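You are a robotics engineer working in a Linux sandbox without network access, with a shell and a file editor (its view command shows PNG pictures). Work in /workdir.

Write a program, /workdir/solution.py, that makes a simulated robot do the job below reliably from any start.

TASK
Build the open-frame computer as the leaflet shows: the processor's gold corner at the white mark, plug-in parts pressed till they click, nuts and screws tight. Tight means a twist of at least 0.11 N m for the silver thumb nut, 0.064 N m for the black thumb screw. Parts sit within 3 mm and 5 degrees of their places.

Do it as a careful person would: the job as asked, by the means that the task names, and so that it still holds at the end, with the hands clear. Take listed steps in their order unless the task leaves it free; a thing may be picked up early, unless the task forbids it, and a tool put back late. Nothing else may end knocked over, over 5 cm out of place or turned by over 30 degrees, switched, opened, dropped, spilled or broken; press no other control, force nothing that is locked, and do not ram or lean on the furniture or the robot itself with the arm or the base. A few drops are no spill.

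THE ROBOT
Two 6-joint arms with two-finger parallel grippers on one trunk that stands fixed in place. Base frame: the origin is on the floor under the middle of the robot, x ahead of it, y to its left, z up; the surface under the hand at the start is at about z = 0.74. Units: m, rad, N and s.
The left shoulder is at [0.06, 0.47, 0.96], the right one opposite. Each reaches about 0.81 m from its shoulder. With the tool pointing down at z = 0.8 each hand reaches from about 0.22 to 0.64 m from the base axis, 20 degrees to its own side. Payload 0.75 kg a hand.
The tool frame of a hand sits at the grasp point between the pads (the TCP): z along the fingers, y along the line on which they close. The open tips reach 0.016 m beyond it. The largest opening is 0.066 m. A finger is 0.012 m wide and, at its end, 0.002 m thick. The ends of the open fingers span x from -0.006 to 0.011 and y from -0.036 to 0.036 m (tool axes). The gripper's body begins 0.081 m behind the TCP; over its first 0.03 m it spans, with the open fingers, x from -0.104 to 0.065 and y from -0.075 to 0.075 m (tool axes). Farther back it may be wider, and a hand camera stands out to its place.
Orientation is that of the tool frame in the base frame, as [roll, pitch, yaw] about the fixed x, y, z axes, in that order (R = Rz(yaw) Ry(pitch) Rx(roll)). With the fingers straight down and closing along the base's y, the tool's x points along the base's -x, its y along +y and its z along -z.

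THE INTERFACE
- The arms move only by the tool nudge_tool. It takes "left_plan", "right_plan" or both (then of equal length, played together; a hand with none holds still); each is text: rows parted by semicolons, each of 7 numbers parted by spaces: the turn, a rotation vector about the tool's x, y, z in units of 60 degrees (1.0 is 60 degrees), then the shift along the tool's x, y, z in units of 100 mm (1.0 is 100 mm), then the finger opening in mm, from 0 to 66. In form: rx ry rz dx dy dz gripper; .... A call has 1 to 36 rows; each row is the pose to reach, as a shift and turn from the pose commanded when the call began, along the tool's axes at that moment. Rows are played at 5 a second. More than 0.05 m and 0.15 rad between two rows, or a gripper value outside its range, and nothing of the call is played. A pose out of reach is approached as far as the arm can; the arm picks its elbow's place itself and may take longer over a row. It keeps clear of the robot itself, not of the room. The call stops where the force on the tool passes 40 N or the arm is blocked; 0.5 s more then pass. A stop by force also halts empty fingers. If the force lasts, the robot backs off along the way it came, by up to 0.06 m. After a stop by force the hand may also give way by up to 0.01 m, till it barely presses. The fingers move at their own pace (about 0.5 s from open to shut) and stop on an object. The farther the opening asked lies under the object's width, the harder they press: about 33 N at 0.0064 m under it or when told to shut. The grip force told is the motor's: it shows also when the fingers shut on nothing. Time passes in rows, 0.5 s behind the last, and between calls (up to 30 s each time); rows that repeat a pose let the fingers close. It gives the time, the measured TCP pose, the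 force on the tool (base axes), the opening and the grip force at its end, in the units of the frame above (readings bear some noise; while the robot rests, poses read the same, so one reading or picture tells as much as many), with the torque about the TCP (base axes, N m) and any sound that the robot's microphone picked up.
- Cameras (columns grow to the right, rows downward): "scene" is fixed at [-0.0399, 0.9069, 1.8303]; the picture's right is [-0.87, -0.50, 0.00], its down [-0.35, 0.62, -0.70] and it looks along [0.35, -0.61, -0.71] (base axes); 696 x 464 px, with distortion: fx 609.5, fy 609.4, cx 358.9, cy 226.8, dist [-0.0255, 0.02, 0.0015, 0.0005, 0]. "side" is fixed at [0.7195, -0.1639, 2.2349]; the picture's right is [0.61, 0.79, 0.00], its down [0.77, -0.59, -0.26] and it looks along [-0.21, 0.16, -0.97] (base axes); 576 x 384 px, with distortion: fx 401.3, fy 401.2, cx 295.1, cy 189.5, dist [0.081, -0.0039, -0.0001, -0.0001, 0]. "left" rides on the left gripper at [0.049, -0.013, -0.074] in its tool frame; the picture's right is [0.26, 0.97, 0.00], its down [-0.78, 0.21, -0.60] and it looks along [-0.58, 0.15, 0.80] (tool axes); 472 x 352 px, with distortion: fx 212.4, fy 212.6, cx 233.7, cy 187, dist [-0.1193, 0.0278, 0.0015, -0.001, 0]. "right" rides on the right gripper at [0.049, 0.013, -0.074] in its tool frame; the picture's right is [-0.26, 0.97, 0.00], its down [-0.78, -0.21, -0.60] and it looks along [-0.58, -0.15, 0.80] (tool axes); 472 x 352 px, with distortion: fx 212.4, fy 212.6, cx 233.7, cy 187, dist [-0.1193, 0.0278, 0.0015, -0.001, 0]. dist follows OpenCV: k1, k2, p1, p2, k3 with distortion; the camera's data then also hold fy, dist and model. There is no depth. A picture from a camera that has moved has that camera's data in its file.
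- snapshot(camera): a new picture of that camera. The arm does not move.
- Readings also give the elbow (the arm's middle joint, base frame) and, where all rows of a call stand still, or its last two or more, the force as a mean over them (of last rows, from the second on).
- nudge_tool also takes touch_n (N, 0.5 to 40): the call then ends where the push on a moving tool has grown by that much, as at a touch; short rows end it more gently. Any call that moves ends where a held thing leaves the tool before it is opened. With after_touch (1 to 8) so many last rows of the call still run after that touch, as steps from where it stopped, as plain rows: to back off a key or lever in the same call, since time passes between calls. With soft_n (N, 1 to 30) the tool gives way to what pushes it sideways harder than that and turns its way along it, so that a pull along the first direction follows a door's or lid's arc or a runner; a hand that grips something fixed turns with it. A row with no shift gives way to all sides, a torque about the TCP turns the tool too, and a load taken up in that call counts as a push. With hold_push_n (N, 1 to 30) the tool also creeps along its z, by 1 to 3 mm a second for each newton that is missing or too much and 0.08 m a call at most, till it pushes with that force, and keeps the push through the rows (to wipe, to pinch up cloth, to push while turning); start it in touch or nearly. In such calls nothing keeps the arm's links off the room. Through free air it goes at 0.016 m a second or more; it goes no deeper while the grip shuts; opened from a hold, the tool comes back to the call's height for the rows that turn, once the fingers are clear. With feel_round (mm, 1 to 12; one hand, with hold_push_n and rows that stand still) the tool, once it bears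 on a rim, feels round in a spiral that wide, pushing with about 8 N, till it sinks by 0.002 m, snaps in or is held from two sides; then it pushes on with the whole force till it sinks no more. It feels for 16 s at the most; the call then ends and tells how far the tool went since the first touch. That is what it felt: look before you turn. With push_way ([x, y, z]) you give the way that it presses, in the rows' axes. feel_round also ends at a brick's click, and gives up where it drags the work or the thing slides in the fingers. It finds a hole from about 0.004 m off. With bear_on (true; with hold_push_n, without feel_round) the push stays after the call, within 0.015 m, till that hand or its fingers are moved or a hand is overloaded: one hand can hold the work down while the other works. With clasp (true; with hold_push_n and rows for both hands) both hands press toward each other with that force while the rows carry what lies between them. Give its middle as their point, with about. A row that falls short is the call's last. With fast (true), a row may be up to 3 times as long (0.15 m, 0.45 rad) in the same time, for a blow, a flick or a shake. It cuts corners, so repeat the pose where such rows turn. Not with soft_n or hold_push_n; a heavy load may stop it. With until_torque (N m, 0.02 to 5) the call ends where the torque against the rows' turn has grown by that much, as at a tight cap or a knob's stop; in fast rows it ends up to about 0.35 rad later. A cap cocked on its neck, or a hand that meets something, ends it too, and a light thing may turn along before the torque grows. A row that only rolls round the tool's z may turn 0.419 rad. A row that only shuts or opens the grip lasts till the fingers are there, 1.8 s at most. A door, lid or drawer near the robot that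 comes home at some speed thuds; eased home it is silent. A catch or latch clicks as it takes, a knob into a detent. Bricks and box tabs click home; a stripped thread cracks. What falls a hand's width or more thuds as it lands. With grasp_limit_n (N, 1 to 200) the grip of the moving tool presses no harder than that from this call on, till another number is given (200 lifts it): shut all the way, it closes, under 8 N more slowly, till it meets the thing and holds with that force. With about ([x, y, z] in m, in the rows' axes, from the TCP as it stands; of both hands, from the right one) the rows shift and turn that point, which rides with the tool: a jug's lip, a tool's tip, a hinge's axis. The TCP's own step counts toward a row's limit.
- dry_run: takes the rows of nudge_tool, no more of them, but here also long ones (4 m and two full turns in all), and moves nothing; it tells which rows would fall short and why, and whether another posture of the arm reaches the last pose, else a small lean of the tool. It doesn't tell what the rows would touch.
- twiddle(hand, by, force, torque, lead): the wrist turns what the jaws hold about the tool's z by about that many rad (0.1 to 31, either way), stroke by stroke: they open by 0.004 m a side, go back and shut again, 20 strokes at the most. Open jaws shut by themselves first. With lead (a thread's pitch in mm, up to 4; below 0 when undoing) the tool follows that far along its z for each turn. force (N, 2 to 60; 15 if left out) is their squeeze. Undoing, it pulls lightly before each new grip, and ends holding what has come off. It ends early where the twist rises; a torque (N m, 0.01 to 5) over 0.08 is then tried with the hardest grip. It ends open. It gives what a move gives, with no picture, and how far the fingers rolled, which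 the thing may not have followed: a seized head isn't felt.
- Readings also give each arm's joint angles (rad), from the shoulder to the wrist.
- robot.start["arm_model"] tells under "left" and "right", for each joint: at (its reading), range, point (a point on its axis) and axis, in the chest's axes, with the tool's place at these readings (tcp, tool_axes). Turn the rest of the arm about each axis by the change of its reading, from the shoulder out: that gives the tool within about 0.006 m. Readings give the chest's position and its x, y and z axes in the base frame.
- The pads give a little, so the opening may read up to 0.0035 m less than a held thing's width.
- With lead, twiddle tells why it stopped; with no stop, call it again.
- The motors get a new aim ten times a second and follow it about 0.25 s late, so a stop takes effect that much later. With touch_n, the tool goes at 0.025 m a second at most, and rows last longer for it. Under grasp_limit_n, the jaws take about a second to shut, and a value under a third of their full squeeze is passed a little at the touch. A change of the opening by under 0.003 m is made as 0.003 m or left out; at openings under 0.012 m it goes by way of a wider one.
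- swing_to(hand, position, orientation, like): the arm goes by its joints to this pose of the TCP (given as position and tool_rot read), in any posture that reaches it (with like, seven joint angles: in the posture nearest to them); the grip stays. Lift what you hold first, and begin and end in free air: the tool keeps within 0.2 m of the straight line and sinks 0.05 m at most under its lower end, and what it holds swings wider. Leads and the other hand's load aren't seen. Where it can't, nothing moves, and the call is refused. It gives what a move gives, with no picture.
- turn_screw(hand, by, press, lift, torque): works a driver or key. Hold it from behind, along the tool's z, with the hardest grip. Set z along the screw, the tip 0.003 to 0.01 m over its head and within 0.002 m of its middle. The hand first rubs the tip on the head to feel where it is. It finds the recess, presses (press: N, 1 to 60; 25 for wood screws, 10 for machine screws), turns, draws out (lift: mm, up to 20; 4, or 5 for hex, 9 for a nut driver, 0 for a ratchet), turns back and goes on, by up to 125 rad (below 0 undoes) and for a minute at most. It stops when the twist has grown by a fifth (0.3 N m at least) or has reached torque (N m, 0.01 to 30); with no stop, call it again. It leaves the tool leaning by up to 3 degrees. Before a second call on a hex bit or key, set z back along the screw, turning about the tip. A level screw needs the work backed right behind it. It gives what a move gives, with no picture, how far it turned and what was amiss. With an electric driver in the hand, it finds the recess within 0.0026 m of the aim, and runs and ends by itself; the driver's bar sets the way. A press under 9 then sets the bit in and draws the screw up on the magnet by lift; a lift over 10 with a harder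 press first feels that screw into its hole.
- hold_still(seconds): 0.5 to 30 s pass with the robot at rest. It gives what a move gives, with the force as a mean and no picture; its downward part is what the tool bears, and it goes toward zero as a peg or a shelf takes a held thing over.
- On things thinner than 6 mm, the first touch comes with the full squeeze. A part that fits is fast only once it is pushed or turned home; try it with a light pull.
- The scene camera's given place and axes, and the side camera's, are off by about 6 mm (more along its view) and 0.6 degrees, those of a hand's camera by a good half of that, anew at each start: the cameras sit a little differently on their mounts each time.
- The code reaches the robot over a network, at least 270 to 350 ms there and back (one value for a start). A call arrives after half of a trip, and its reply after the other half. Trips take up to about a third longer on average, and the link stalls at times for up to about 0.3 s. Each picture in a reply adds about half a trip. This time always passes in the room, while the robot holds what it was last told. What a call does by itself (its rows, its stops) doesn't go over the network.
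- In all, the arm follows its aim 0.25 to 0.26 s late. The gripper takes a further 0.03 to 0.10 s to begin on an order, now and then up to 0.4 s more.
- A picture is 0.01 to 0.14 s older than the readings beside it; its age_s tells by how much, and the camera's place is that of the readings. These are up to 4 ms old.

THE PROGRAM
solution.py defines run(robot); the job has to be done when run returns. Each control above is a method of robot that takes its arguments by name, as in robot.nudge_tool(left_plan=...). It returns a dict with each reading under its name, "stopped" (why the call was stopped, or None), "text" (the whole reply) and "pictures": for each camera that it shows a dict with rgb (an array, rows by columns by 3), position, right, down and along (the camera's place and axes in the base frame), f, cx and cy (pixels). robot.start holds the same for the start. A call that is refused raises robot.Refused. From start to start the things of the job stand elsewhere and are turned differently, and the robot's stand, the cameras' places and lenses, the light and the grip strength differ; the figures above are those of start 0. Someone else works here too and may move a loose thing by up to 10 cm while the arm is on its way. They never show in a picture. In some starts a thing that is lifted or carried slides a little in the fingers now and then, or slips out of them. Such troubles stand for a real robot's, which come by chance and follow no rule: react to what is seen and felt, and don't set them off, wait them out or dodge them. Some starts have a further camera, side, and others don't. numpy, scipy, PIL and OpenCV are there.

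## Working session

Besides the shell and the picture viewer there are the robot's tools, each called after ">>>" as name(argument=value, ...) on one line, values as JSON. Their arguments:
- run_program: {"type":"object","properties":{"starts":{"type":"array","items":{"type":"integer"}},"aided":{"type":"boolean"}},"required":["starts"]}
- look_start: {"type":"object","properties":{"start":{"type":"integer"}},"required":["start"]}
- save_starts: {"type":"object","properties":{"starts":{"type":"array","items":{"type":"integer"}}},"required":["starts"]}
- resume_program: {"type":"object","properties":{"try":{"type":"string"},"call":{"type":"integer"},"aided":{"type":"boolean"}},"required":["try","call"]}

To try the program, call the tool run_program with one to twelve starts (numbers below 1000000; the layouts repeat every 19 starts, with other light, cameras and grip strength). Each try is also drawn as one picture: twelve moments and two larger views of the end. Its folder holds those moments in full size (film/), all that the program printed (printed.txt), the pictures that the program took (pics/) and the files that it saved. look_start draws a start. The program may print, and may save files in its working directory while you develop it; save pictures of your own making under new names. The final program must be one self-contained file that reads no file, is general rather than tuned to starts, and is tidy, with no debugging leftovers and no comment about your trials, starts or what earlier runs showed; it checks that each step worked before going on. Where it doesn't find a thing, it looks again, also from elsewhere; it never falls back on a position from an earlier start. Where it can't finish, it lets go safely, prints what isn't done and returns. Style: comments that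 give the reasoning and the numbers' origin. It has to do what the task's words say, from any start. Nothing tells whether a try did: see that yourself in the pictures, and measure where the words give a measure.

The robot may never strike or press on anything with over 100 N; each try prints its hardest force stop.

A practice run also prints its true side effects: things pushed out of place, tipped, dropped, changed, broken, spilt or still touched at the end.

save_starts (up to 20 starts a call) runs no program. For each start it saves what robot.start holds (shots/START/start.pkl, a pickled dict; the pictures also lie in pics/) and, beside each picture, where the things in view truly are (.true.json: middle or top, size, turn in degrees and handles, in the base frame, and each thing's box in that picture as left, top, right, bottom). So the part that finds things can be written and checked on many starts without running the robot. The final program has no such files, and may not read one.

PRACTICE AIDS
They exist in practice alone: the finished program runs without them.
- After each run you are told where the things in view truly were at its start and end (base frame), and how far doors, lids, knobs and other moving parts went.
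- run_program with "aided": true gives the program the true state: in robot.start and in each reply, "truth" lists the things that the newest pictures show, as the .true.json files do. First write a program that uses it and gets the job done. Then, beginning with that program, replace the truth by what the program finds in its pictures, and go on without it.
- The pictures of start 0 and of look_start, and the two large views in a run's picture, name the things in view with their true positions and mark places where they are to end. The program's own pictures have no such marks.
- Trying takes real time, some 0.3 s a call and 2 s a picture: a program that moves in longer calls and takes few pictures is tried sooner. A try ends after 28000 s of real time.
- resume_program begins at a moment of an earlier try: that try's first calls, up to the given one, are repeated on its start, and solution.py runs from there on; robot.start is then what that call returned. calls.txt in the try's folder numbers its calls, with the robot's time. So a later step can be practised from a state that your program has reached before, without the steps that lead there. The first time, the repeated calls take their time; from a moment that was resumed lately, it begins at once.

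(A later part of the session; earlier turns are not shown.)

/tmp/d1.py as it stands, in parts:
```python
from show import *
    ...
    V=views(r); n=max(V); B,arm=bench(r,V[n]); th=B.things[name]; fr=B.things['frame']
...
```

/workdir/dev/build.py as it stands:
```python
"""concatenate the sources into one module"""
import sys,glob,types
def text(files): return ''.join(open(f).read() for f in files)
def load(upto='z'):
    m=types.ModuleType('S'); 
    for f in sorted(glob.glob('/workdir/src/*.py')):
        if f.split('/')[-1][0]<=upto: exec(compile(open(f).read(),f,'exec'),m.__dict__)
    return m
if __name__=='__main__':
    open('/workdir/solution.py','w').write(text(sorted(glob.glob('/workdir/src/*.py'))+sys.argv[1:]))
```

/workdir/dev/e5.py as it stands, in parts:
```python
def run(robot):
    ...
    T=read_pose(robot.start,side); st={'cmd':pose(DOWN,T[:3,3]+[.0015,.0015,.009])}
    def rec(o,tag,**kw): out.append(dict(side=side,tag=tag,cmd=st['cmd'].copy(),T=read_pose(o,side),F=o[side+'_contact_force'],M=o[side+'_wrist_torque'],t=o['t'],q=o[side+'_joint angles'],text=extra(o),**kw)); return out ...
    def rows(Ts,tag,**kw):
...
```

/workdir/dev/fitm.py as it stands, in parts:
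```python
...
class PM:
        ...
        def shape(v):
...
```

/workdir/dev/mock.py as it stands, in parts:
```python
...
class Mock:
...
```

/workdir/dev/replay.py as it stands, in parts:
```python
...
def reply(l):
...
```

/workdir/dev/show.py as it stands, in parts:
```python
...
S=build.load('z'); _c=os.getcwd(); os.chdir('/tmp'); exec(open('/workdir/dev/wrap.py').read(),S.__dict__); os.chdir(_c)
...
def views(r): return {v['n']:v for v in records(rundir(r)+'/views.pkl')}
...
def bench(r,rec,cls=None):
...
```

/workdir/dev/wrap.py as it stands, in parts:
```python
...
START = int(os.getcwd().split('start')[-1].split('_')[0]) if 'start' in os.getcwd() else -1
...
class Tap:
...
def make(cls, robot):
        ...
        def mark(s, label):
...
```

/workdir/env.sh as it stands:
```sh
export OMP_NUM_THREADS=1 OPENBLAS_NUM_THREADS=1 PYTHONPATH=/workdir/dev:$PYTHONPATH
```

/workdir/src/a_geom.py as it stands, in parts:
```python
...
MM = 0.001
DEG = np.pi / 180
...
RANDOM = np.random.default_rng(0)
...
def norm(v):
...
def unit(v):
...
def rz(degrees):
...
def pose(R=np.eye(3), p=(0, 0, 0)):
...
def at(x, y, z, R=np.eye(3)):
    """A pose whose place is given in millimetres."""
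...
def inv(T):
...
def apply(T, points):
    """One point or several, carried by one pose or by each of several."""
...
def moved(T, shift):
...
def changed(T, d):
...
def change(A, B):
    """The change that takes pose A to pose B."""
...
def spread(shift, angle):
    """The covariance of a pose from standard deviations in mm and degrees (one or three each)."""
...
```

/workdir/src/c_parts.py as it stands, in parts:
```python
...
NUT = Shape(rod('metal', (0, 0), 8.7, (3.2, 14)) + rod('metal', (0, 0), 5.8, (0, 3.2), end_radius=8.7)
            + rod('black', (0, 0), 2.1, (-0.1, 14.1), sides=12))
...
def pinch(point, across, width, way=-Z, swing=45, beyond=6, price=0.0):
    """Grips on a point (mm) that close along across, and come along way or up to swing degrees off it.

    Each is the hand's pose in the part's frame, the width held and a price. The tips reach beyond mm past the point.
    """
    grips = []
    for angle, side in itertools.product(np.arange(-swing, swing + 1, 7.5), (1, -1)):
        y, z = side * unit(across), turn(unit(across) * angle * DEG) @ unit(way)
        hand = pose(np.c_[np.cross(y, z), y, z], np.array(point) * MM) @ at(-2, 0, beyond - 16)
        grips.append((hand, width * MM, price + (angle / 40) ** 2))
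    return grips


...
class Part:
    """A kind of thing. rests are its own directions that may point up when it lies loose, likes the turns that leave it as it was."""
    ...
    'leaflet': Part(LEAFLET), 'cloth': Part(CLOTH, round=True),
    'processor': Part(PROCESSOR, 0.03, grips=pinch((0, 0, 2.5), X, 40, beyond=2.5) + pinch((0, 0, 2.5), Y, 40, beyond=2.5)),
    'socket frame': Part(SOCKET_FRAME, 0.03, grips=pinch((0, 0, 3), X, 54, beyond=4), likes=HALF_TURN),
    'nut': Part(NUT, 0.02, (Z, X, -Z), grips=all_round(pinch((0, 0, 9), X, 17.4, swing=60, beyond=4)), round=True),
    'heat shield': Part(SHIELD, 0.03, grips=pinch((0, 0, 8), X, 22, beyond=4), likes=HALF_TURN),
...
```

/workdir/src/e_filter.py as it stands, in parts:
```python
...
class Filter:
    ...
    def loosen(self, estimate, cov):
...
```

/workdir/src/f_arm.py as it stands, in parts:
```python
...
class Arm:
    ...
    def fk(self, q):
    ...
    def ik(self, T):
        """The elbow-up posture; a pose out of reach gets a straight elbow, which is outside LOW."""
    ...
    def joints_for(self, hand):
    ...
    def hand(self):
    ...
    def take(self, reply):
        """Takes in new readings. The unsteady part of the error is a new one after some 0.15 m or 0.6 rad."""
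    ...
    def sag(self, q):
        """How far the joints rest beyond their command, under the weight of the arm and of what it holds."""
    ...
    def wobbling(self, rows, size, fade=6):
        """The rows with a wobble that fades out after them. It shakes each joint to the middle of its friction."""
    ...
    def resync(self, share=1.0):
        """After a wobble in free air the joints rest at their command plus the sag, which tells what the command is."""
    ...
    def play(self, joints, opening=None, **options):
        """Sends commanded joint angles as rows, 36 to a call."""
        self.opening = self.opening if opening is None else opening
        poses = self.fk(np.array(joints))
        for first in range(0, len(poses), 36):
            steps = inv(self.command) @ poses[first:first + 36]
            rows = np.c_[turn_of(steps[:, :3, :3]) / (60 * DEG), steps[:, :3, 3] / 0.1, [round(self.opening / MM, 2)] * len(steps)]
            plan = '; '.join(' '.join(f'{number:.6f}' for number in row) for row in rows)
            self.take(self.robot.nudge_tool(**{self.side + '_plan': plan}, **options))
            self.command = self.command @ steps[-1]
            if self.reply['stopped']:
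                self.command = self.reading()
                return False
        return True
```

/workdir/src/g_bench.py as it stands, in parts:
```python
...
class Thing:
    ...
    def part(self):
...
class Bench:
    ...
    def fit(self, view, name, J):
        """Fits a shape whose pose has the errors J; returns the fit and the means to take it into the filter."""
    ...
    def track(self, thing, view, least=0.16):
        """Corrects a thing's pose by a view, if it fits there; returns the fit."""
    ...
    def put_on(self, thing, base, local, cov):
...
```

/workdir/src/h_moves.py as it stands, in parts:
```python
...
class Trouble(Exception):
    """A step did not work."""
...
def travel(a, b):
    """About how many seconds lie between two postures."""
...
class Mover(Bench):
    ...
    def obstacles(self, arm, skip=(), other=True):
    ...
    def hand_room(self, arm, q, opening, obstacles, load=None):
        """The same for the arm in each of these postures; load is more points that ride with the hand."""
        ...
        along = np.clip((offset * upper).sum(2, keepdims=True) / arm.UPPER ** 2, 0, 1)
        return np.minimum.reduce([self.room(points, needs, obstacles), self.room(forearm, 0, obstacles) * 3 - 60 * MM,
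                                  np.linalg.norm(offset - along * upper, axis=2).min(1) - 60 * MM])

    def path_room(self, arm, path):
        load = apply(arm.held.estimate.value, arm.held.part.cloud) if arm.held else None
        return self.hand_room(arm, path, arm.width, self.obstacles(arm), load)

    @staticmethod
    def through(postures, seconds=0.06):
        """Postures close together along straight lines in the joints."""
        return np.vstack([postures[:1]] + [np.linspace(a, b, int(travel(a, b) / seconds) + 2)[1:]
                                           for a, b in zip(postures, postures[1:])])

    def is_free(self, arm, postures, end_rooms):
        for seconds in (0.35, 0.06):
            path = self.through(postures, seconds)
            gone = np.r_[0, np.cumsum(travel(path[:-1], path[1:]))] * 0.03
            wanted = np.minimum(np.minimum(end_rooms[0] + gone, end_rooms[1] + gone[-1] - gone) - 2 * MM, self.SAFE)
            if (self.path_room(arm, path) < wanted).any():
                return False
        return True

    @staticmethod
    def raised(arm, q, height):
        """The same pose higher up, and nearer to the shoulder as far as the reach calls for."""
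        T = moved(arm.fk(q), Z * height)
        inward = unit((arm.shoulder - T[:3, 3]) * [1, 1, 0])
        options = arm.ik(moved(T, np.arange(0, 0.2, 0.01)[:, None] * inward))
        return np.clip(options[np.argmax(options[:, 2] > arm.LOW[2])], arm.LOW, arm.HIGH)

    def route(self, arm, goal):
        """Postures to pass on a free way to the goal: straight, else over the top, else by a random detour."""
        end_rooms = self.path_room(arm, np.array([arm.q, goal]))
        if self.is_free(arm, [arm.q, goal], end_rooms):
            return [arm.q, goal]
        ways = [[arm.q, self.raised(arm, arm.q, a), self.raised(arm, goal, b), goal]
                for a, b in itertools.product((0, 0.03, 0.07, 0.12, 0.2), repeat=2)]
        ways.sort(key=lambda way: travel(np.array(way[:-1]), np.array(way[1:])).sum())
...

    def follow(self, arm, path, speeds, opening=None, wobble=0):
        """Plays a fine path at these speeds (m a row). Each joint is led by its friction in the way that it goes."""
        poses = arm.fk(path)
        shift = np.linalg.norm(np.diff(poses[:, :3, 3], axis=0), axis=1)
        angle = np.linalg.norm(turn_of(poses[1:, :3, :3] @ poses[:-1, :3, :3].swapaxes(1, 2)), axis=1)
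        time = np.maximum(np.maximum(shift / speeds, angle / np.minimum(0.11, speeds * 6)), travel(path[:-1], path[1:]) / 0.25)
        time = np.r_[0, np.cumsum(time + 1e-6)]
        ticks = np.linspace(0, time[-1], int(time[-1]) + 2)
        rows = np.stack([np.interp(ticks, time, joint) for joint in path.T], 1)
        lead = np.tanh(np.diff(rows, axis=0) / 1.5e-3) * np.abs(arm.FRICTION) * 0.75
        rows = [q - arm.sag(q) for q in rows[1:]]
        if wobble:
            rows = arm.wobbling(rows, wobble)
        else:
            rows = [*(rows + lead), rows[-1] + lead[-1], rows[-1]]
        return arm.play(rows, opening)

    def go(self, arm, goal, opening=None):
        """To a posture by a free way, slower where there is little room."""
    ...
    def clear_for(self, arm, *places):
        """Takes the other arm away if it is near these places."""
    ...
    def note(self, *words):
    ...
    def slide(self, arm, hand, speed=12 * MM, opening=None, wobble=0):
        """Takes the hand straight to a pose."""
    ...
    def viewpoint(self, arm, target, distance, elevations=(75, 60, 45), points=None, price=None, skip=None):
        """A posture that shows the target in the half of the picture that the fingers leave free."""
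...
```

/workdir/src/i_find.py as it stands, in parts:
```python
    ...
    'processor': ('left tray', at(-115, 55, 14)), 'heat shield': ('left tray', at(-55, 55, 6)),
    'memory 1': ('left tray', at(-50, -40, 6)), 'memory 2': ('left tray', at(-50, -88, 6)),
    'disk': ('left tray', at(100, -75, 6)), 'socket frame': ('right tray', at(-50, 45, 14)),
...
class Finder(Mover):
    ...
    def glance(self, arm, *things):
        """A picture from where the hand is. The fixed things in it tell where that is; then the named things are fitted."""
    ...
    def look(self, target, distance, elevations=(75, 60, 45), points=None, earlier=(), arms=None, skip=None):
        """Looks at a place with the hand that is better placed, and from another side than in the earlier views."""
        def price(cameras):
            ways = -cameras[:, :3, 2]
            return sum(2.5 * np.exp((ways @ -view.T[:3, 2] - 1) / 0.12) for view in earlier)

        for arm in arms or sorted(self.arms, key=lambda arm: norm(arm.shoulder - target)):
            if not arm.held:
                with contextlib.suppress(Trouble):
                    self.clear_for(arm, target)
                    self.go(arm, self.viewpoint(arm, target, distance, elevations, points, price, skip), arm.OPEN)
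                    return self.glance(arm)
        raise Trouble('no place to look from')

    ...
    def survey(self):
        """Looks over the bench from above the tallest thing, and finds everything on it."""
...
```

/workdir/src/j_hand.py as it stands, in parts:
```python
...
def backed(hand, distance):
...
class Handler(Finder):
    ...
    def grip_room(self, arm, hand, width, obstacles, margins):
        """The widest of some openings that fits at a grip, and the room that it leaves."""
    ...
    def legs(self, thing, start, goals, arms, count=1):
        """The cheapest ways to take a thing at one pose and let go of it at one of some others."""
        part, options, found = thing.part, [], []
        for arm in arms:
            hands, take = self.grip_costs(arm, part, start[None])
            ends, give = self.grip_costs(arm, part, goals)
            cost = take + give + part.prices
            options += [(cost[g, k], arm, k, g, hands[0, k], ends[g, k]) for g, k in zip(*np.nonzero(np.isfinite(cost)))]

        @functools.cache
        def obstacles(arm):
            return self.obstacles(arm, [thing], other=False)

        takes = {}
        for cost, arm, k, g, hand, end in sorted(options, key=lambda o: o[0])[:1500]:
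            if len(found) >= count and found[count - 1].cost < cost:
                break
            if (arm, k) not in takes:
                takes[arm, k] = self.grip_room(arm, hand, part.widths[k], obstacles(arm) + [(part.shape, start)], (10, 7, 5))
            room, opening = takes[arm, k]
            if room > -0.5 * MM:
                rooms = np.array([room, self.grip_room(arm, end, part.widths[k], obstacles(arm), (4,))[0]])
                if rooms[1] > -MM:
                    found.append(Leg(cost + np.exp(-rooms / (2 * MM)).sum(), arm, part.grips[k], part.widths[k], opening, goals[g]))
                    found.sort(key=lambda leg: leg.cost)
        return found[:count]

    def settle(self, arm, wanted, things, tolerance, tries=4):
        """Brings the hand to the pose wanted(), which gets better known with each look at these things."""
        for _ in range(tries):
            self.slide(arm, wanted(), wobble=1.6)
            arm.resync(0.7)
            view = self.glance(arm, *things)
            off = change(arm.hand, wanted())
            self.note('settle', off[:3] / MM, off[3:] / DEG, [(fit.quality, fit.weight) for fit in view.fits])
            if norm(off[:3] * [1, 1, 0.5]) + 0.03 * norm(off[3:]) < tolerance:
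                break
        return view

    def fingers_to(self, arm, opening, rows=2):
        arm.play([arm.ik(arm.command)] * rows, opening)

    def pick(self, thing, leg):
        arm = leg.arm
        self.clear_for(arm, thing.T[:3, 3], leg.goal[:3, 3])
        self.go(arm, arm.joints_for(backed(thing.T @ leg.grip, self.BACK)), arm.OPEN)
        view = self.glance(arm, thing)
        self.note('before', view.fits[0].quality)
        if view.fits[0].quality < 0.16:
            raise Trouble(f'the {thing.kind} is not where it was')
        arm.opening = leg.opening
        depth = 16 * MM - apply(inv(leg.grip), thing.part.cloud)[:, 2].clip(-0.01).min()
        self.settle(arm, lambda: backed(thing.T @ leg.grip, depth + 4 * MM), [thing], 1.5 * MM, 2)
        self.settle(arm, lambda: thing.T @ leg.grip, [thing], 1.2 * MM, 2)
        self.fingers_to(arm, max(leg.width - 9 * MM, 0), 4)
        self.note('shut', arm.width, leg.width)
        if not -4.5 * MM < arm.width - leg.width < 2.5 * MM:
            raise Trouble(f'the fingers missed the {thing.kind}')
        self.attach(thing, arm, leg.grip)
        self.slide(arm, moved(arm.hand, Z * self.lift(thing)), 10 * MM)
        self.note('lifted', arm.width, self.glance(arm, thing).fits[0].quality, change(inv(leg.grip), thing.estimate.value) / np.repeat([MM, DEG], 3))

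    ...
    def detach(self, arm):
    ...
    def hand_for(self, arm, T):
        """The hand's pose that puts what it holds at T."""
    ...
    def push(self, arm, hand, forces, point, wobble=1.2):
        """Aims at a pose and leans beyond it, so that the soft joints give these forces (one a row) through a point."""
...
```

>>> run_program(starts=[0,1])

```text
start 0: the program ran to its end; ended at 148 s after 50 calls; force stops 0; side effects: none; picture: runs/013_start0/film.png
truly, at the start (base frame, m): processor middle [0.284, 0.387, 0.756], turned -90.0 degrees; red socket frame middle [0.362, -0.255, 0.757], turned -90.0 degrees; cooler fan middle [0.409, 0.383, 0.792], turned -90.0 degrees; silver thumb nut middle [0.289, -0.178, 0.749], turned -22.0 degrees; silver thumb nut middle [0.303, -0.228, 0.753], turned 112.0 degrees; gold heat shield middle [0.344, 0.387, 0.752], turned -90.0 degrees; memory module middle [0.349, 0.292, 0.765], turned -90.0 degrees; memory module middle [0.35, 0.244, 0.765], turned -90.0 degrees; tower cooler middle [0.71, 0.345, 0.776], turned 101.0 degrees; sound card middle [0.439, -0.328, 0.8], turned -90.0 degrees; graphics card middle [0.606, -0.264, 0.762], turned -96.0 degrees; black thumb screw middle [0.263, -0.358, 0.753], turned 54.0 degrees; black thumb screw middle [0.312, -0.406, 0.753], turned 115.0 degrees; purple system disk middle [0.499, 0.258, 0.796], turned -90.0 degrees; open computer frame middle [0.407, 0.01, 0.801], turned -90.0 degrees; card holder middle [0.412, -0.3, 0.761], turned -90.0 degrees
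truly, at the end (base frame, m): processor middle [0.284, 0.387, 0.756], turned -90.0 degrees; red socket frame middle [0.362, -0.255, 0.757], turned -90.0 degrees; cooler fan middle [0.409, 0.383, 0.792], turned -90.0 degrees; silver thumb nut middle [0.289, -0.178, 0.749], turned -22.0 degrees; silver thumb nut middle [0.303, -0.228, 0.753], turned 112.0 degrees; gold heat shield middle [0.344, 0.387, 0.752], turned -90.0 degrees; memory module middle [0.349, 0.292, 0.765], turned -90.0 degrees; memory module middle [0.35, 0.244, 0.765], turned -90.0 degrees; tower cooler middle [0.71, 0.345, 0.776], turned 101.0 degrees; sound card middle [0.439, -0.328, 0.8], turned -90.0 degrees; graphics card middle [0.606, -0.264, 0.762], turned -96.0 degrees; black thumb screw middle [0.263, -0.358, 0.753], turned 54.0 degrees; black thumb screw middle [0.312, -0.406, 0.753], turned 115.0 degrees; purple system disk middle [0.499, 0.258, 0.796], turned -90.0 degrees; open computer frame middle [0.407, 0.01, 0.801], turned -90.0 degrees; memory holder middle [0.399, 0.332, 0.754], turned -90.0 degrees
A [ 0.8  1.1  7.3 -0.8 -1.4  0.6 -0.4  1.  -2.8] [0.8 4.1 5.4 1.3 5.  1.5 0.5 0.9 1.4]
B [ 1.4 -2.8 11.5  0.4 -4.1  2.2  0.1  1.3 -1.8] [0.5 5.3 4.6 1.8 4.4 1.4 0.4 0.4 3.4]
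C [ 0.6 -1.8  8.5  0.2 -4.9  2.3  0.   0.6 -1.5] [0.6 5.3 6.5 1.1 6.  1.5 0.2 0.5 3.9]
D [ 0.5 -0.3 11.   0.5 -5.6  1.9 -0.2  0.9 -3.1] [0.9 4.1 7.2 1.6 6.5 1.8 0.5 0.7 3.1]
E [ 1.4 -2.3 13.1  0.2 -5.5  1.8 -0.1  1.4 -2.6] [0.7 5.  3.9 2.5 2.8 1.  0.5 0.5 2.3]
F [ 1.2 -3.1 17.4  0.8 -9.8  2.8  0.1  1.2 -3.4] [1.3 5.1 8.5 1.  6.7 2.  0.9 0.6 2.3]

start 1: the program crashed; ended at 11 s after 5 calls; force stops 0; side effects: none; picture: runs/013_start1/film.png
truly, at the start (base frame, m): processor middle [0.3, 0.277, 0.756], turned -88.0 degrees; red socket frame middle [0.372, -0.366, 0.757], turned -95.0 degrees; cooler fan middle [0.425, 0.277, 0.792], turned -88.0 degrees; silver thumb nut middle [0.32, -0.307, 0.753], turned 43.0 degrees; silver thumb nut middle [0.273, -0.358, 0.753], turned -89.0 degrees; gold heat shield middle [0.36, 0.279, 0.752], turned -88.0 degrees; memory module middle [0.368, 0.184, 0.765], turned -88.0 degrees; memory module middle [0.37, 0.137, 0.765], turned -88.0 degrees; tower cooler middle [0.601, 0.292, 0.776], turned 79.0 degrees; sound card middle [0.443, -0.445, 0.8], turned -95.0 degrees; graphics card middle [0.508, -0.294, 0.778], turned 173.0 degrees; black thumb screw middle [0.301, -0.435, 0.759], turned -95.0 degrees; black thumb screw middle [0.27, -0.479, 0.753], turned 62.0 degrees; purple system disk middle [0.52, 0.155, 0.796], turned -88.0 degrees; open computer frame middle [0.407, -0.09, 0.801], turned -90.0 degrees; memory holder middle [0.417, 0.226, 0.754], turned -88.0 degrees
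truly, at the end (base frame, m): processor middle [0.3, 0.277, 0.756], turned -88.0 degrees; red socket frame middle [0.372, -0.366, 0.757], turned -95.0 degrees; cooler fan middle [0.425, 0.277, 0.792], turned -88.0 degrees; silver thumb nut middle [0.32, -0.307, 0.753], turned 43.0 degrees; silver thumb nut middle [0.273, -0.358, 0.753], turned -89.0 degrees; gold heat shield middle [0.36, 0.279, 0.752], turned -88.0 degrees; memory module middle [0.368, 0.184, 0.765], turned -88.0 degrees; memory module middle [0.37, 0.137, 0.765], turned -88.0 degrees; tower cooler middle [0.601, 0.292, 0.776], turned 79.0 degrees; sound card middle [0.443, -0.445, 0.8], turned -95.0 degrees; graphics card middle [0.508, -0.294, 0.778], turned 173.0 degrees; black thumb screw middle [0.301, -0.435, 0.759], turned -95.0 degrees; black thumb screw middle [0.27, -0.479, 0.753], turned 62.0 degrees; purple system disk middle [0.52, 0.155, 0.796], turned -88.0 degrees; memory holder middle [0.417, 0.226, 0.754], turned -88.0 degrees; green jack plug middle [0.517, 0.398, 0.747], turned -101.0 degrees
Traceback (most recent call last):
  File "solution.py", line 1687, in run
    arm.play(q - arm.sag(q) + arm.FRICTION * np.r_[w, 0][:, None])
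    ~~~~~~~~^^^^^^^^^^^^^^^^^^^^^^^^^^^^^^^^^^^^^^^^^^^^^^^^^^^^^^
  File "solution.py", line 1036, in play
    self.take(self.robot.nudge_tool(**{self.side + '_plan': plan}, **options))
              ~~~~~~~~~~~~~~~~~~~~~^^^^^^^^^^^^^^^^^^^^^^^^^^^^^^^^^^^^^^^^^^
  File "solution.py", line 1640, in call
    r = getattr(s.robot, name)(**kw); s.n += 1; s.t = r.get('t') or s.t; s.last = r
Refused: row 2 steps farther than a row can; nothing moved
```

```bash
cd /workdir; . ./env.sh; python3 - <<'E'
import re
def sub(f,a,b):
    t=open(f).read(); assert a in t,(f,a); open(f,'w').write(t.replace(a,b,1))
sub('src/f_arm.py',"""        poses = self.fk(np.array(joints))
        for first""","""        poses = [self.command]
        for T in self.fk(np.array(joints)):
            step = change(poses[-1], T)
            count = 1 + int(max(norm(step[:3]) / 0.049, norm(step[3:]) / 0.148))  # the longest row allowed
            poses += list(changed(poses[-1], np.arange(1, count + 1)[:, None] / count * step))
        poses = np.array(poses[1:])
        for first""")
sub('src/h_moves.py',"""    def is_free(self, arm, postures, end_rooms):
        for seconds in (0.35, 0.06):
            path = self.through(postures, seconds)
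            gone = np.r_[0, np.cumsum(travel(path[:-1], path[1:]))] * 0.03
            wanted = np.minimum(np.minimum(end_rooms[0] + gone, end_rooms[1] + gone[-1] - gone) - 2 * MM, self.SAFE)
""","""    def is_free(self, arm, postures, end_rooms, safe):
        for seconds in (0.35, 0.06):
            path = self.through(postures, seconds)
            gone = np.r_[0, np.cumsum(travel(path[:-1], path[1:]))]
            gained = np.maximum(np.array([gone, gone[-1] - gone]) - 0.25, 0) * 1.5 * safe
            wanted = np.minimum((end_rooms[:, None] + gained).min(0) - 2 * MM, safe)
""")
t=open('src/h_moves.py').read(); a=t.index("    @staticmethod\n    def raised"); b=t.index("    def follow(")
t=t[:a]+'''    @staticmethod
    def rising(arm, q, height):
        """Postures that take the hand straight up, and nearer to the shoulder as far as the reach calls for."""
        T = moved(arm.fk(q), Z * np.arange(0, height + MM, 0.02)[:, None, None])
        inward = unit((arm.shoulder - arm.fk(q)[:3, 3]) * [1, 1, 0])
        options = arm.ik(moved(T, np.arange(0, 0.2, 0.005)[:, None] * inward))
        return [q, *(np.clip(o[np.argmax(o[:, 2] > arm.LOW[2])], arm.LOW, arm.HIGH) for o in options[1:])]

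    def route(self, arm, goal):
        """Postures to pass on a free way to the goal: straight, else over the top, else by a random detour."""
        end_rooms = self.path_room(arm, np.array([arm.q, goal]))
        ups, downs = self.rising(arm, arm.q, 0.2), self.rising(arm, goal, 0.2)
        ways = [ups[:a + 1] + downs[b::-1] for a, b in itertools.product((0, 2, 4, 6, 10), repeat=2)]
        ways.sort(key=lambda way: travel(np.array(way[:-1]), np.array(way[1:])).sum())
        for a, b in RANDOM.integers(11, size=(40, 2)):
            middle = (ups[a] + downs[b]) / 2 + RANDOM.normal(size=6) * [0.4, 0.3, 0.3, 0.5, 0.4, 0.5]
            ways.append([*ups[:a + 1], np.clip(middle, arm.LOW, arm.HIGH), *downs[b::-1]])
        for safe, way in itertools.product((self.SAFE, self.SAFE / 3), ways):
            if self.is_free(arm, way, end_rooms, safe):
                return way
        raise Trouble('no free way for the arm')

'''+t[b:]
open('src/h_moves.py','w').write(t)
sub('src/i_find.py',"""        for arm in arms or sorted(self.arms, key=lambda arm: norm(arm.shoulder - target)):
            if not arm.held:
                with contextlib.suppress(Trouble):
                    self.clear_for(arm, target)
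                    self.go(arm, self.viewpoint(arm, target, distance, elevations, points, price, skip), arm.OPEN)
""","""        arms = arms or sorted(self.arms, key=lambda arm: norm(arm.shoulder - target))
        for arm, farther in itertools.product(arms, (0, 0.04, 0.1)):
            if not arm.held:
                with contextlib.suppress(Trouble):
                    self.clear_for(arm, target)
                    self.go(arm, self.viewpoint(arm, target, distance + farther, elevations, points, price, skip), arm.OPEN)
""")
t=open('src/j_hand.py').read(); a=t.index("    def settle("); b=t.index("    def fingers_to(")
t=t[:a]+'''    def settle(self, arm, wanted, things, sideways, upward, tries=5):
        """Brings the hand to the pose wanted(), which gets better known with each look at these things.

        Each wobble leaves the joints a little elsewhere, by some 0.5 mm sideways and 2 mm in height.
        """
        def miss():
            off = change(arm.hand, wanted())
            self.note('settle', off[:3] / MM, off[3:] / DEG)
            return max((norm(off[:2]) + 0.02 * norm(off[3:])) / sideways, abs(off[2]) / upward)

        seen = None
        for attempt in range(tries):
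            self.slide(arm, wanted(), wobble=1.6)
            arm.resync(0.8 / (attempt + 1))
            if seen is None or norm(arm.hand[:3, 3] - seen) > 4 * MM:
                view, seen = self.glance(arm, *things), arm.hand[:3, 3]
                self.note('fits', [(fit.quality, fit.weight) for fit in view.fits])
            if miss() < 1 + 0.15 * attempt:
                break
        return view

'''+t[b:]
t=t.replace("[thing], 1.5 * MM, 2)","[thing], 2 * MM, 4 * MM, 2)").replace("[thing], 1.2 * MM, 2)","[thing], 1.2 * MM, 1.2 * MM)")
t=t.replace("self.grip_room(arm, end, part.widths[k], obstacles(arm), (4,))[0]])","min(self.grip_room(arm, end, part.widths[k], obstacles(arm), (m,))[0] for m in (0, 4))])")
open('src/j_hand.py','w').write(t)
sub('src/c_parts.py',"@ at(-2, 0, beyond - 16)","@ at(0, 0, beyond - 16)")
sub('src/c_parts.py',"Part(NUT, 0.02, (Z, X, -Z),","Part(NUT, 0.02, (Z, X),")
sub('src/c_parts.py',"pinch((0, 0, 2.5), X, 40, beyond=2.5) + pinch((0, 0, 2.5), Y, 40, beyond=2.5)","pinch((0, 0, 2.5), X, 40, beyond=2) + pinch((0, 0, 2.5), Y, 40, beyond=2)")
E
cat > dev/x2.py <<'E'
SEATS = {'processor': (at(0, 0, 21.2), 2.8), 'socket frame': (at(0, 0, 23.8), 13), 'heat shield': (at(53, 0, 21.3), 3.4), 'memory 1': (at(5, 92.2, 19), 6), 'memory 2': (at(5, 118.2, 19), 6),
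         'sound card': (at(153, -39.8, 18.6), 7.2), 'disk': (at(115, 166.1, 9), 20.4), 'nut 1': (at(0, -44, 29.8), 7), 'nut 2': (at(0, 44, 29.8), 7), 'cooler': (at(0, 0, 26.2), 3.6),
         'fan': (at(-35, 0, 31), 32), 'graphics card': (at(90, -8, 18.6), 7.2), 'screw 1': (at(98, -116.6, 114.6), 10), 'screw 2': (at(160.5, -116.6, 114.6), 10)}
FEEL = START >= 19
def install(B, name, force):
    th = B.things[name]; fr = B.things['cooler' if name == 'fan' else 'frame']; seat, entry = SEATS[name]; rnd = th.part.round
    if name == 'fan': seat = moved(seat, Z * 8 * MM); entry -= 8
    goals = fr.T @ seat @ (pose(rz(np.arange(0, 360, 30))) if rnd else th.part.likes)
    leg, = B.legs(th, th.T, goals, B.arms); arm = leg.arm; local = inv(fr.T) @ leg.goal
    B.note('LEG', name, arm.side, leg.cost, leg.opening, (th.T @ leg.grip)[:3, 2], (th.T @ leg.grip)[:3, 0])
    if name == 'processor' and FEEL:
        B.go(arm, arm.joints_for(backed(th.T @ leg.grip, 0.02)), 0.0372); B.glance(arm, th)
        B.settle(arm, lambda: backed(th.T @ leg.grip, 0.011), [th], 0.7 * MM, 3 * MM); B.slide(arm, backed(th.T @ leg.grip, -0.003), 3 * MM, wobble=1.2)
        B.note('ledge', change(th.T @ leg.grip, arm.hand) * 1e3); B.glance(arm, th); B.fingers_to(arm, 0.028, 4); B.note('ledge width', arm.width); B.glance(arm, th); B.fingers_to(arm, 0.05, 3)
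        B.slide(arm, backed(arm.hand, 0.03))
    B.pick(th, leg)
    def want(h):
        G = moved(fr.T @ local, Z * h * MM)
        return B.hand_for(arm, G)
    def rel(tag):
        d = change(fr.T @ local, th.T) / np.repeat([MM, DEG], 3); B.note(tag, d, arm.reply[arm.side + '_contact_force'], arm.width * 1e3); return d
    also = [th] + [fr] * (name == 'fan')
    B.go(arm, arm.joints_for(want(entry + 25))); B.glance(arm, *also); rel('over')
    for attempt in range(3):
        B.settle(arm, lambda: want(entry + 7), also, 0.7 * MM, 3 * MM); rel('hover')
        B.slide(arm, want(entry - 4), 3 * MM, wobble=1.2); d = rel('down')
        if FEEL:
            arm.play([arm.ik(arm.command)] * 2, hold_push_n=force[-1], feel_round=3, push_way=list(arm.hand[:3, :3].T @ -Z)); arm.command = arm.fk(arm.q - arm.sag(arm.q)); d = rel('felt')
        elif d[2] > entry - 2:
            k = np.arange(24); q = arm.joints_for(moved(want(entry - 5), np.c_[np.cos(k * .8), np.sin(k * .8), 0 * k] * (np.minimum(k, 18) * 0.12 * MM)[:, None]))
            arm.play(arm.wobbling(q - arm.sag(q[0]), 1.2, 3)); d = rel('spiral')
        B.glance(arm, *also); d = rel('seen')
        if d[2] < entry - 1.2 or rnd: break
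    if rnd:
        for k in range(4):
            r = B.robot.twiddle(hand=arm.side, by=[3, 6, 12, 12][k], force=15, torque=0.14 if 'nut' in name else 0.078, lead=1.0); arm.take(r); arm.command = arm.fk(arm.q - arm.sag(arm.q))
            if k == 0: B.detach(arm); B.put_on(th, fr, moved(local, Z * d[2] * MM), spread(np.array([1, 1, 3]), 3))
            B.belief.loosen(th.estimate, spread(np.array([.3, .3, 3]), 1)); B.glance(arm, th); rel('twiddled'); B.note('tool', change(fr.T @ local, arm.hand)[:3] * 1e3, arm.q)
            if 'twist' in r['text'] or 'tight' in r['text']: break
    else:
        if not FEEL:
            B.slide(arm, want(0), 4 * MM, wobble=1.2); rel('slid'); last = 0
            for f in force:
                B.push(arm, want(0), np.linspace(last, f, 4)[1:, None] * -Z, th.T[:3, 3]); rel('push %d' % f); last = f
                if 'click' in arm.reply['text'] or arm.reply['stopped']: break
            B.glance(arm, *also); rel('seen')
            if not arm.reply['stopped']: B.push(arm, arm.hand, np.linspace(last, 0, 4)[1:, None] * -Z, th.T[:3, 3]); rel('relaxed')
        B.fingers_to(arm, min(leg.width + 8 * MM, arm.OPEN)); B.detach(arm)
    B.slide(arm, backed(arm.hand, B.BACK)); B.belief.loosen(th.estimate, spread(np.array([.5, .5, 4 if name == 'fan' else 1]), 1)); v = B.glance(arm, *also); rel('after %.2f' % v.fits[0].quality)
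    if name == 'fan':
        top = lambda h: moved(th.T @ leg.grip, Z * (8 + h) * MM)
        B.fingers_to(arm, 0.004); B.settle(arm, lambda: top(8), also, 1.5 * MM, 3 * MM); B.slide(arm, top(-2), 4 * MM, wobble=1.2); last = 0
        for f in (5, 12, 20):
            B.push(arm, arm.hand if f == 5 else h0, np.linspace(last, f, 4)[1:, None] * -Z, arm.hand[:3, 3]); last = f; h0 = arm.hand; B.note('press', f, change(top(0), arm.hand)[:3] * 1e3, arm.reply[arm.side + '_contact_force'])
            if 'click' in arm.reply['text']: break
        B.push(arm, arm.hand, np.linspace(last, 0, 4)[1:, None] * -Z, arm.hand[:3, 3]); B.slide(arm, backed(arm.hand, B.BACK), opening=arm.OPEN); B.glance(arm, *also); rel('pressed')
    vs = []
    for k in range(2): vs.append(B.look(apply(th.T, th.part.shape.centre), 0.125 + 1.1 * th.part.shape.radius, (55, 45, 65), earlier=[v] + vs, arms=[arm])); B.track(th, vs[-1]); rel('inspect')
P4 = [4, 10, 16, 22, 28]
ORDER = [('processor', [3, 6]), ('socket frame', [3, 6]), ('nut 1', [6]), ('nut 2', [6]), ('heat shield', P4), ('memory 1', P4), ('memory 2', P4), ('cooler', P4), ('fan', [4]), ('sound card', P4), ('graphics card', P4), ('screw 1', [6]), ('screw 2', [6]), ('disk', P4)]
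def run(robot):
    B = make(Handler, robot)
    if not B.label: B.survey(); B.mark('surveyed')
    names = [n for n, _ in ORDER]
    for name, force in ORDER[names.index(B.label) + 1 if B.label in names else 0:][:7]:
        try: install(B, name, force)
        except Exception:
            B.note(traceback.format_exc()[-600:])
            if any(a.held for a in B.arms): break
        B.mark(name)
E
python3 dev/build.py dev/wrap.py dev/x2.py; python3 /tmp/d1.py 2>&1 | head -3; cat > /tmp/d3.py <<'E'
from show import *
import time
for r,name,seat in (('12_0','heat shield',S.at(53,0,21.3+28)),('12_1','socket frame',S.at(0,0,23.8+38))):
    V=views(r); n=max(V); B,arm=bench(r,V[n]); th=B.things[name]; fr=B.things['frame']
    for like in th.part.likes:
        goal=arm.joints_for(B.hand_for(arm,fr.T@seat@like)); t=time.time(); w=B.route(arm,goal); print(len(w),time.time()-t,(B.path_room(arm,B.through(w,.2))*1e3).round())
E
python3 /tmp/d3.py; grep -h -i "nut\|screw" shots/10/pics/*side*.true.json | head -3 | cut -c1-100
```

```text
12_0 115 left [-0.31  0.21  2.35  0.02  0.52  1.2 ] [-0.97  1.09  0.59  0.01  1.4   0.55] 0.05594852106976855
[ 9.15 10.29]
Traceback (most recent call last):
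8 0.38847875595092773 [ 9. 12. 18. 22. 22. 22. 22. 22. 22. 22. 22. 22. 22. 22. 22. 22. 22. 22. 22. 10.]
8 0.4119246006011963 [ 9. 12. 18. 22. 22. 22. 22. 22. 22. 22. 22. 22. 22. 22. 22. 22. 22. 22. 22. 22. 22. 22. 22. 22. 22. 22. 22. 22. 22. 22. 22. 21. 15. 10.]
{"time_s": 0.0, "things": [{"name": "processor", "centre": [0.297, 0.375, 0.756], "size": [0.04, 0.0
Traceback (most recent call last):
  File "/tmp/d3.py", line 6, in <module>
    goal=arm.joints_for(B.hand_for(arm,fr.T@seat@like)); t=time.time(); w=B.route(arm,goal); print(len(w),time.time()-t,(B.path_room(arm,B.through(w,.2))*1e3).round())
                                                                          ~~~~~~~^^^^^^^^^^
  File "/workdir/src/h_moves.py", line 120, in route
    raise Trouble('no free way for the arm')
S.Trouble: no free way for the arm
```

```bash
cd /workdir; . ./env.sh; cat > /tmp/d3.py <<'E'
from show import *
r='12_1'
V=views(r); n=max(V); B,arm=bench(r,V[n]); th=arm.held
p=np.array(B.rising(arm,arm.q,.08)); p=B.through(p,.03)
load=S.apply(th.estimate.value,th.part.cloud)
for k,t in B.things.items():
    if t.found and t is not th:
        a=B.hand_room(arm,p,arm.width,[(t.part.shape,t.T)],load)*1e3; b=B.hand_room(arm,p,arm.width,[(t.part.shape,t.T)])*1e3
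        if a.min()<15: print(k,a.round(),b.round(),t.T[:3,3])
print(th.T, arm.hand)
E
python3 /tmp/d3.py
```

```text
sound card [ 6.  8. 10. 12. 14. 15. 17. 19. 21. 22. 22. 22. 22. 22. 22. 22. 22.] [ 6.  8. 10. 12. 14. 15. 17. 19. 21. 22. 22. 22. 22. 22. 22. 22. 22.] [ 0.44 -0.42  0.75]
graphics card [18. 14. 11.  8.  5.  2.  1.  0.  1.  1.  3.  6. 10. 14. 17. 21. 22.] [18. 19. 21. 22. 22. 22. 22. 22. 22. 22. 22. 22. 22. 22. 22. 22. 22.] [ 0.54 -0.24  0.76]
[[ 1.    0.08 -0.    0.38]
 [-0.08  1.   -0.   -0.36]
 [ 0.    0.    1.    0.78]
 [ 0.    0.    0.    1.  ]] [[-0.08 -1.    0.    0.38]
 [-1.    0.08 -0.   -0.36]
 [-0.   -0.   -1.    0.79]
 [ 0.    0.    0.    1.  ]]
```

```bash
cd /workdir; . ./env.sh; python3 - <<'E'
t=open('src/h_moves.py').read(); a=t.index("    @staticmethod\n    def rising"); b=t.index("    def route(")
t=t[:a]+'''    def rising(self, arm, q):
        """Postures 2 cm apart that take the hand up: aslant where something is close, and inward as far as the reach calls for."""
        heights, T = np.arange(0, 0.21, 0.02)[:, None, None], arm.fk(q)
        inward = unit((arm.shoulder - T[:3, 3]) * [1, 1, 0]) * np.arange(0, 0.2, 0.005)[:, None]
        best = None
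        for slant in (0 * X, *(rz(np.arange(0, 360, 45)) @ X / 2)):
            options = arm.ik(moved(T, Z * heights + slant * np.minimum(heights, 0.06) + inward))
            way = [q, *(np.clip(o[np.argmax(o[:, 2] > arm.LOW[2])], arm.LOW, arm.HIGH) for o in options[1:])]
            rooms = np.minimum(self.path_room(arm, self.through(way[:6], 0.08)[1:]), 12 * MM)
            if best is None or rooms.min() + rooms.mean() > best[0]:
                best = rooms.min() + rooms.mean(), way
            if (np.diff(rooms) > -0.5 * MM).all():
                break
        return best[1]

'''+t[b:]
t=t.replace("""        ups, downs = self.rising(arm, arm.q, 0.2), self.rising(arm, goal, 0.2)
""","""        if self.is_free(arm, [arm.q, goal], end_rooms, self.SAFE):
            return [arm.q, goal]
        ups, downs = self.rising(arm, arm.q), self.rising(arm, goal)
""").replace("(self.SAFE, self.SAFE / 3), ways","(self.SAFE, self.SAFE / 3, 0), ways")
open('src/h_moves.py','w').write(t)
E
cat > /tmp/d3.py <<'E'
from show import *
import time
for r,name,seat in (('12_0','heat shield',S.at(53,0,21.3+28)),('12_1','socket frame',S.at(0,0,23.8+38))):
    V=views(r); n=max(V); B,arm=bench(r,V[n]); th=B.things[name]; fr=B.things['frame']
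    for like in th.part.likes:
        goal=arm.joints_for(B.hand_for(arm,fr.T@seat@like)); t=time.time(); w=B.route(arm,goal); print(len(w),time.time()-t,(B.path_room(arm,B.through(w,.2))*1e3).round())
E
python3 /tmp/d3.py; python3 dev/build.py dev/wrap.py dev/x2.py
```

```text
8 0.3858776092529297 [ 9. 12. 18. 22. 22. 22. 22. 22. 22. 22. 22. 22. 22. 22. 22. 22. 22. 22. 22. 10.]
8 0.4454364776611328 [ 9. 12. 18. 22. 22. 22. 22. 22. 22. 22. 22. 22. 22. 22. 22. 22. 22. 22. 22. 22. 22. 22. 22. 22. 22. 22. 22. 22. 22. 22. 22. 21. 15. 10.]
12 0.4100379943847656 [ 6. 10. 20. 22. 22. 22. 22. 22. 22. 22. 22. 22. 22. 22. 22. 22. 22.]
12 0.5370879173278809 [ 6. 10. 20. 22. 22. 22. 22. 22. 22. 22. 22. 22. 22. 22. 22. 22. 22. 22. 22. 22. 22. 22. 22. 22. 22. 22. 22. 22. 22. 22. 22. 22. 22. 22. 22. 22. 22.]
```

>>> run_program(starts=[10,29], aided=true)

```text
start 10: the program ran to its end; ended at 607 s after 188 calls; force stops 1, the hardest at 50 N; side effects: rig shield is still touched; picture: runs/014_start10/film.png
truly, at the start (base frame, m): processor middle [0.297, 0.375, 0.756], turned -90.0 degrees; red socket frame middle [0.362, -0.255, 0.757], turned -90.0 degrees; cooler fan middle [0.6, 0.421, 0.786], turned 121.0 degrees; silver thumb nut middle [0.309, -0.215, 0.753], turned -172.0 degrees; silver thumb nut middle [0.25, -0.281, 0.749], turned -86.0 degrees; gold heat shield middle [0.357, 0.375, 0.752], turned -90.0 degrees; memory module middle [0.362, 0.28, 0.765], turned -90.0 degrees; memory module middle [0.362, 0.232, 0.765], turned -90.0 degrees; tower cooler middle [0.512, 0.37, 0.807], turned -90.0 degrees; sound card middle [0.439, -0.328, 0.8], turned -90.0 degrees; graphics card middle [0.517, -0.299, 0.8], turned -90.0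 degrees; black thumb screw middle [0.297, -0.33, 0.759], turned -90.0 degrees; black thumb screw middle [0.27, -0.363, 0.753], turned 65.0 degrees; purple system disk middle [0.512, 0.245, 0.796], turned -90.0 degrees; open computer frame middle [0.407, 0.01, 0.801], turned -90.0 degrees; card holder middle [0.412, -0.3, 0.761], turned -90.0 degrees
truly, at the end (base frame, m): processor middle [0.355, -0.016, 0.765], turned -90.0 degrees; red socket frame middle [0.362, -0.255, 0.757], turned -90.0 degrees; cooler fan middle [0.6, 0.421, 0.786], turned 121.0 degrees; silver thumb nut middle [0.309, -0.215, 0.753], turned -172.0 degrees; silver thumb nut middle [0.25, -0.281, 0.749], turned -86.0 degrees; gold heat shield middle [0.407, -0.011, 0.77], turned 90.0 degrees; memory module middle [0.362, 0.28, 0.765], turned -90.0 degrees; memory module middle [0.362, 0.232, 0.765], turned -90.0 degrees; tower cooler middle [0.512, 0.37, 0.807], turned -90.0 degrees; sound card middle [0.439, -0.328, 0.8], turned -90.0 degrees; graphics card middle [0.517, -0.299, 0.8], turned -90.0 degrees; black thumb screw middle [0.297, -0.33, 0.759], turned -90.0 degrees; black thumb screw middle [0.27, -0.363, 0.753], turned 65.0 degrees; purple system disk middle [0.512, 0.245, 0.796], turned -90.0 degrees; open computer frame middle [0.407, 0.01, 0.801], turned -90.0 degrees; card holder middle [0.412, -0.3, 0.761], turned -90.0 degrees

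start 29: the program crashed; ended at 195 s after 50 calls; force stops 0; side effects: none; picture: runs/014_start29/film.png
truly, at the start (base frame, m): processor middle [0.297, 0.375, 0.756], turned -90.0 degrees; red socket frame middle [0.362, -0.255, 0.757], turned -90.0 degrees; cooler fan middle [0.6, 0.421, 0.786], turned 121.0 degrees; silver thumb nut middle [0.309, -0.215, 0.753], turned -172.0 degrees; silver thumb nut middle [0.25, -0.281, 0.749], turned -86.0 degrees; gold heat shield middle [0.357, 0.375, 0.752], turned -90.0 degrees; memory module middle [0.362, 0.28, 0.765], turned -90.0 degrees; memory module middle [0.362, 0.232, 0.765], turned -90.0 degrees; tower cooler middle [0.512, 0.37, 0.807], turned -90.0 degrees; sound card middle [0.439, -0.328, 0.8], turned -90.0 degrees; graphics card middle [0.517, -0.299, 0.8], turned -90.0 degrees; black thumb screw middle [0.297, -0.33, 0.759], turned -90.0 degrees; black thumb screw middle [0.27, -0.363, 0.753], turned 65.0 degrees; purple system disk middle [0.512, 0.245, 0.796], turned -90.0 degrees; open computer frame middle [0.407, 0.01, 0.801], turned -90.0 degrees; card holder middle [0.412, -0.3, 0.761], turned -90.0 degrees
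truly, at the end (base frame, m): processor middle [0.297, 0.375, 0.756], turned -90.0 degrees; red socket frame middle [0.362, -0.255, 0.757], turned -90.0 degrees; cooler fan middle [0.6, 0.421, 0.786], turned 121.0 degrees; silver thumb nut middle [0.309, -0.215, 0.753], turned -172.0 degrees; silver thumb nut middle [0.25, -0.281, 0.749], turned -86.0 degrees; gold heat shield middle [0.357, 0.375, 0.752], turned -90.0 degrees; memory module middle [0.362, 0.28, 0.765], turned -90.0 degrees; memory module middle [0.362, 0.232, 0.765], turned -90.0 degrees; tower cooler middle [0.512, 0.37, 0.807], turned -90.0 degrees; sound card middle [0.439, -0.328, 0.8], turned -90.0 degrees; graphics card middle [0.517, -0.299, 0.8], turned -90.0 degrees; black thumb screw middle [0.297, -0.33, 0.759], turned -90.0 degrees; black thumb screw middle [0.27, -0.363, 0.753], turned 65.0 degrees; purple system disk middle [0.512, 0.245, 0.796], turned -90.0 degrees; card holder middle [0.412, -0.3, 0.761], turned -90.0 degrees; green jack plug middle [0.517, 0.498, 0.747], turned -101.0 degrees
Traceback (most recent call last):
  File "solution.py", line 1760, in run
    if not B.label: B.survey(); B.mark('surveyed')
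                    ~~~~~~~~^^
  File "solution.py", line 1502, in survey
    self.seek(thing, self.home_region(thing), views[arm])
    ~~~~~~~~~^^^^^^^^^^^^^^^^^^^^^^^^^^^^^^^^^^^^^^^^^^^^
  File "solution.py", line 1463, in seek
    raise Trouble(f'the {thing.kind} was not found')
<run_path>.Trouble: the screw was not found
```

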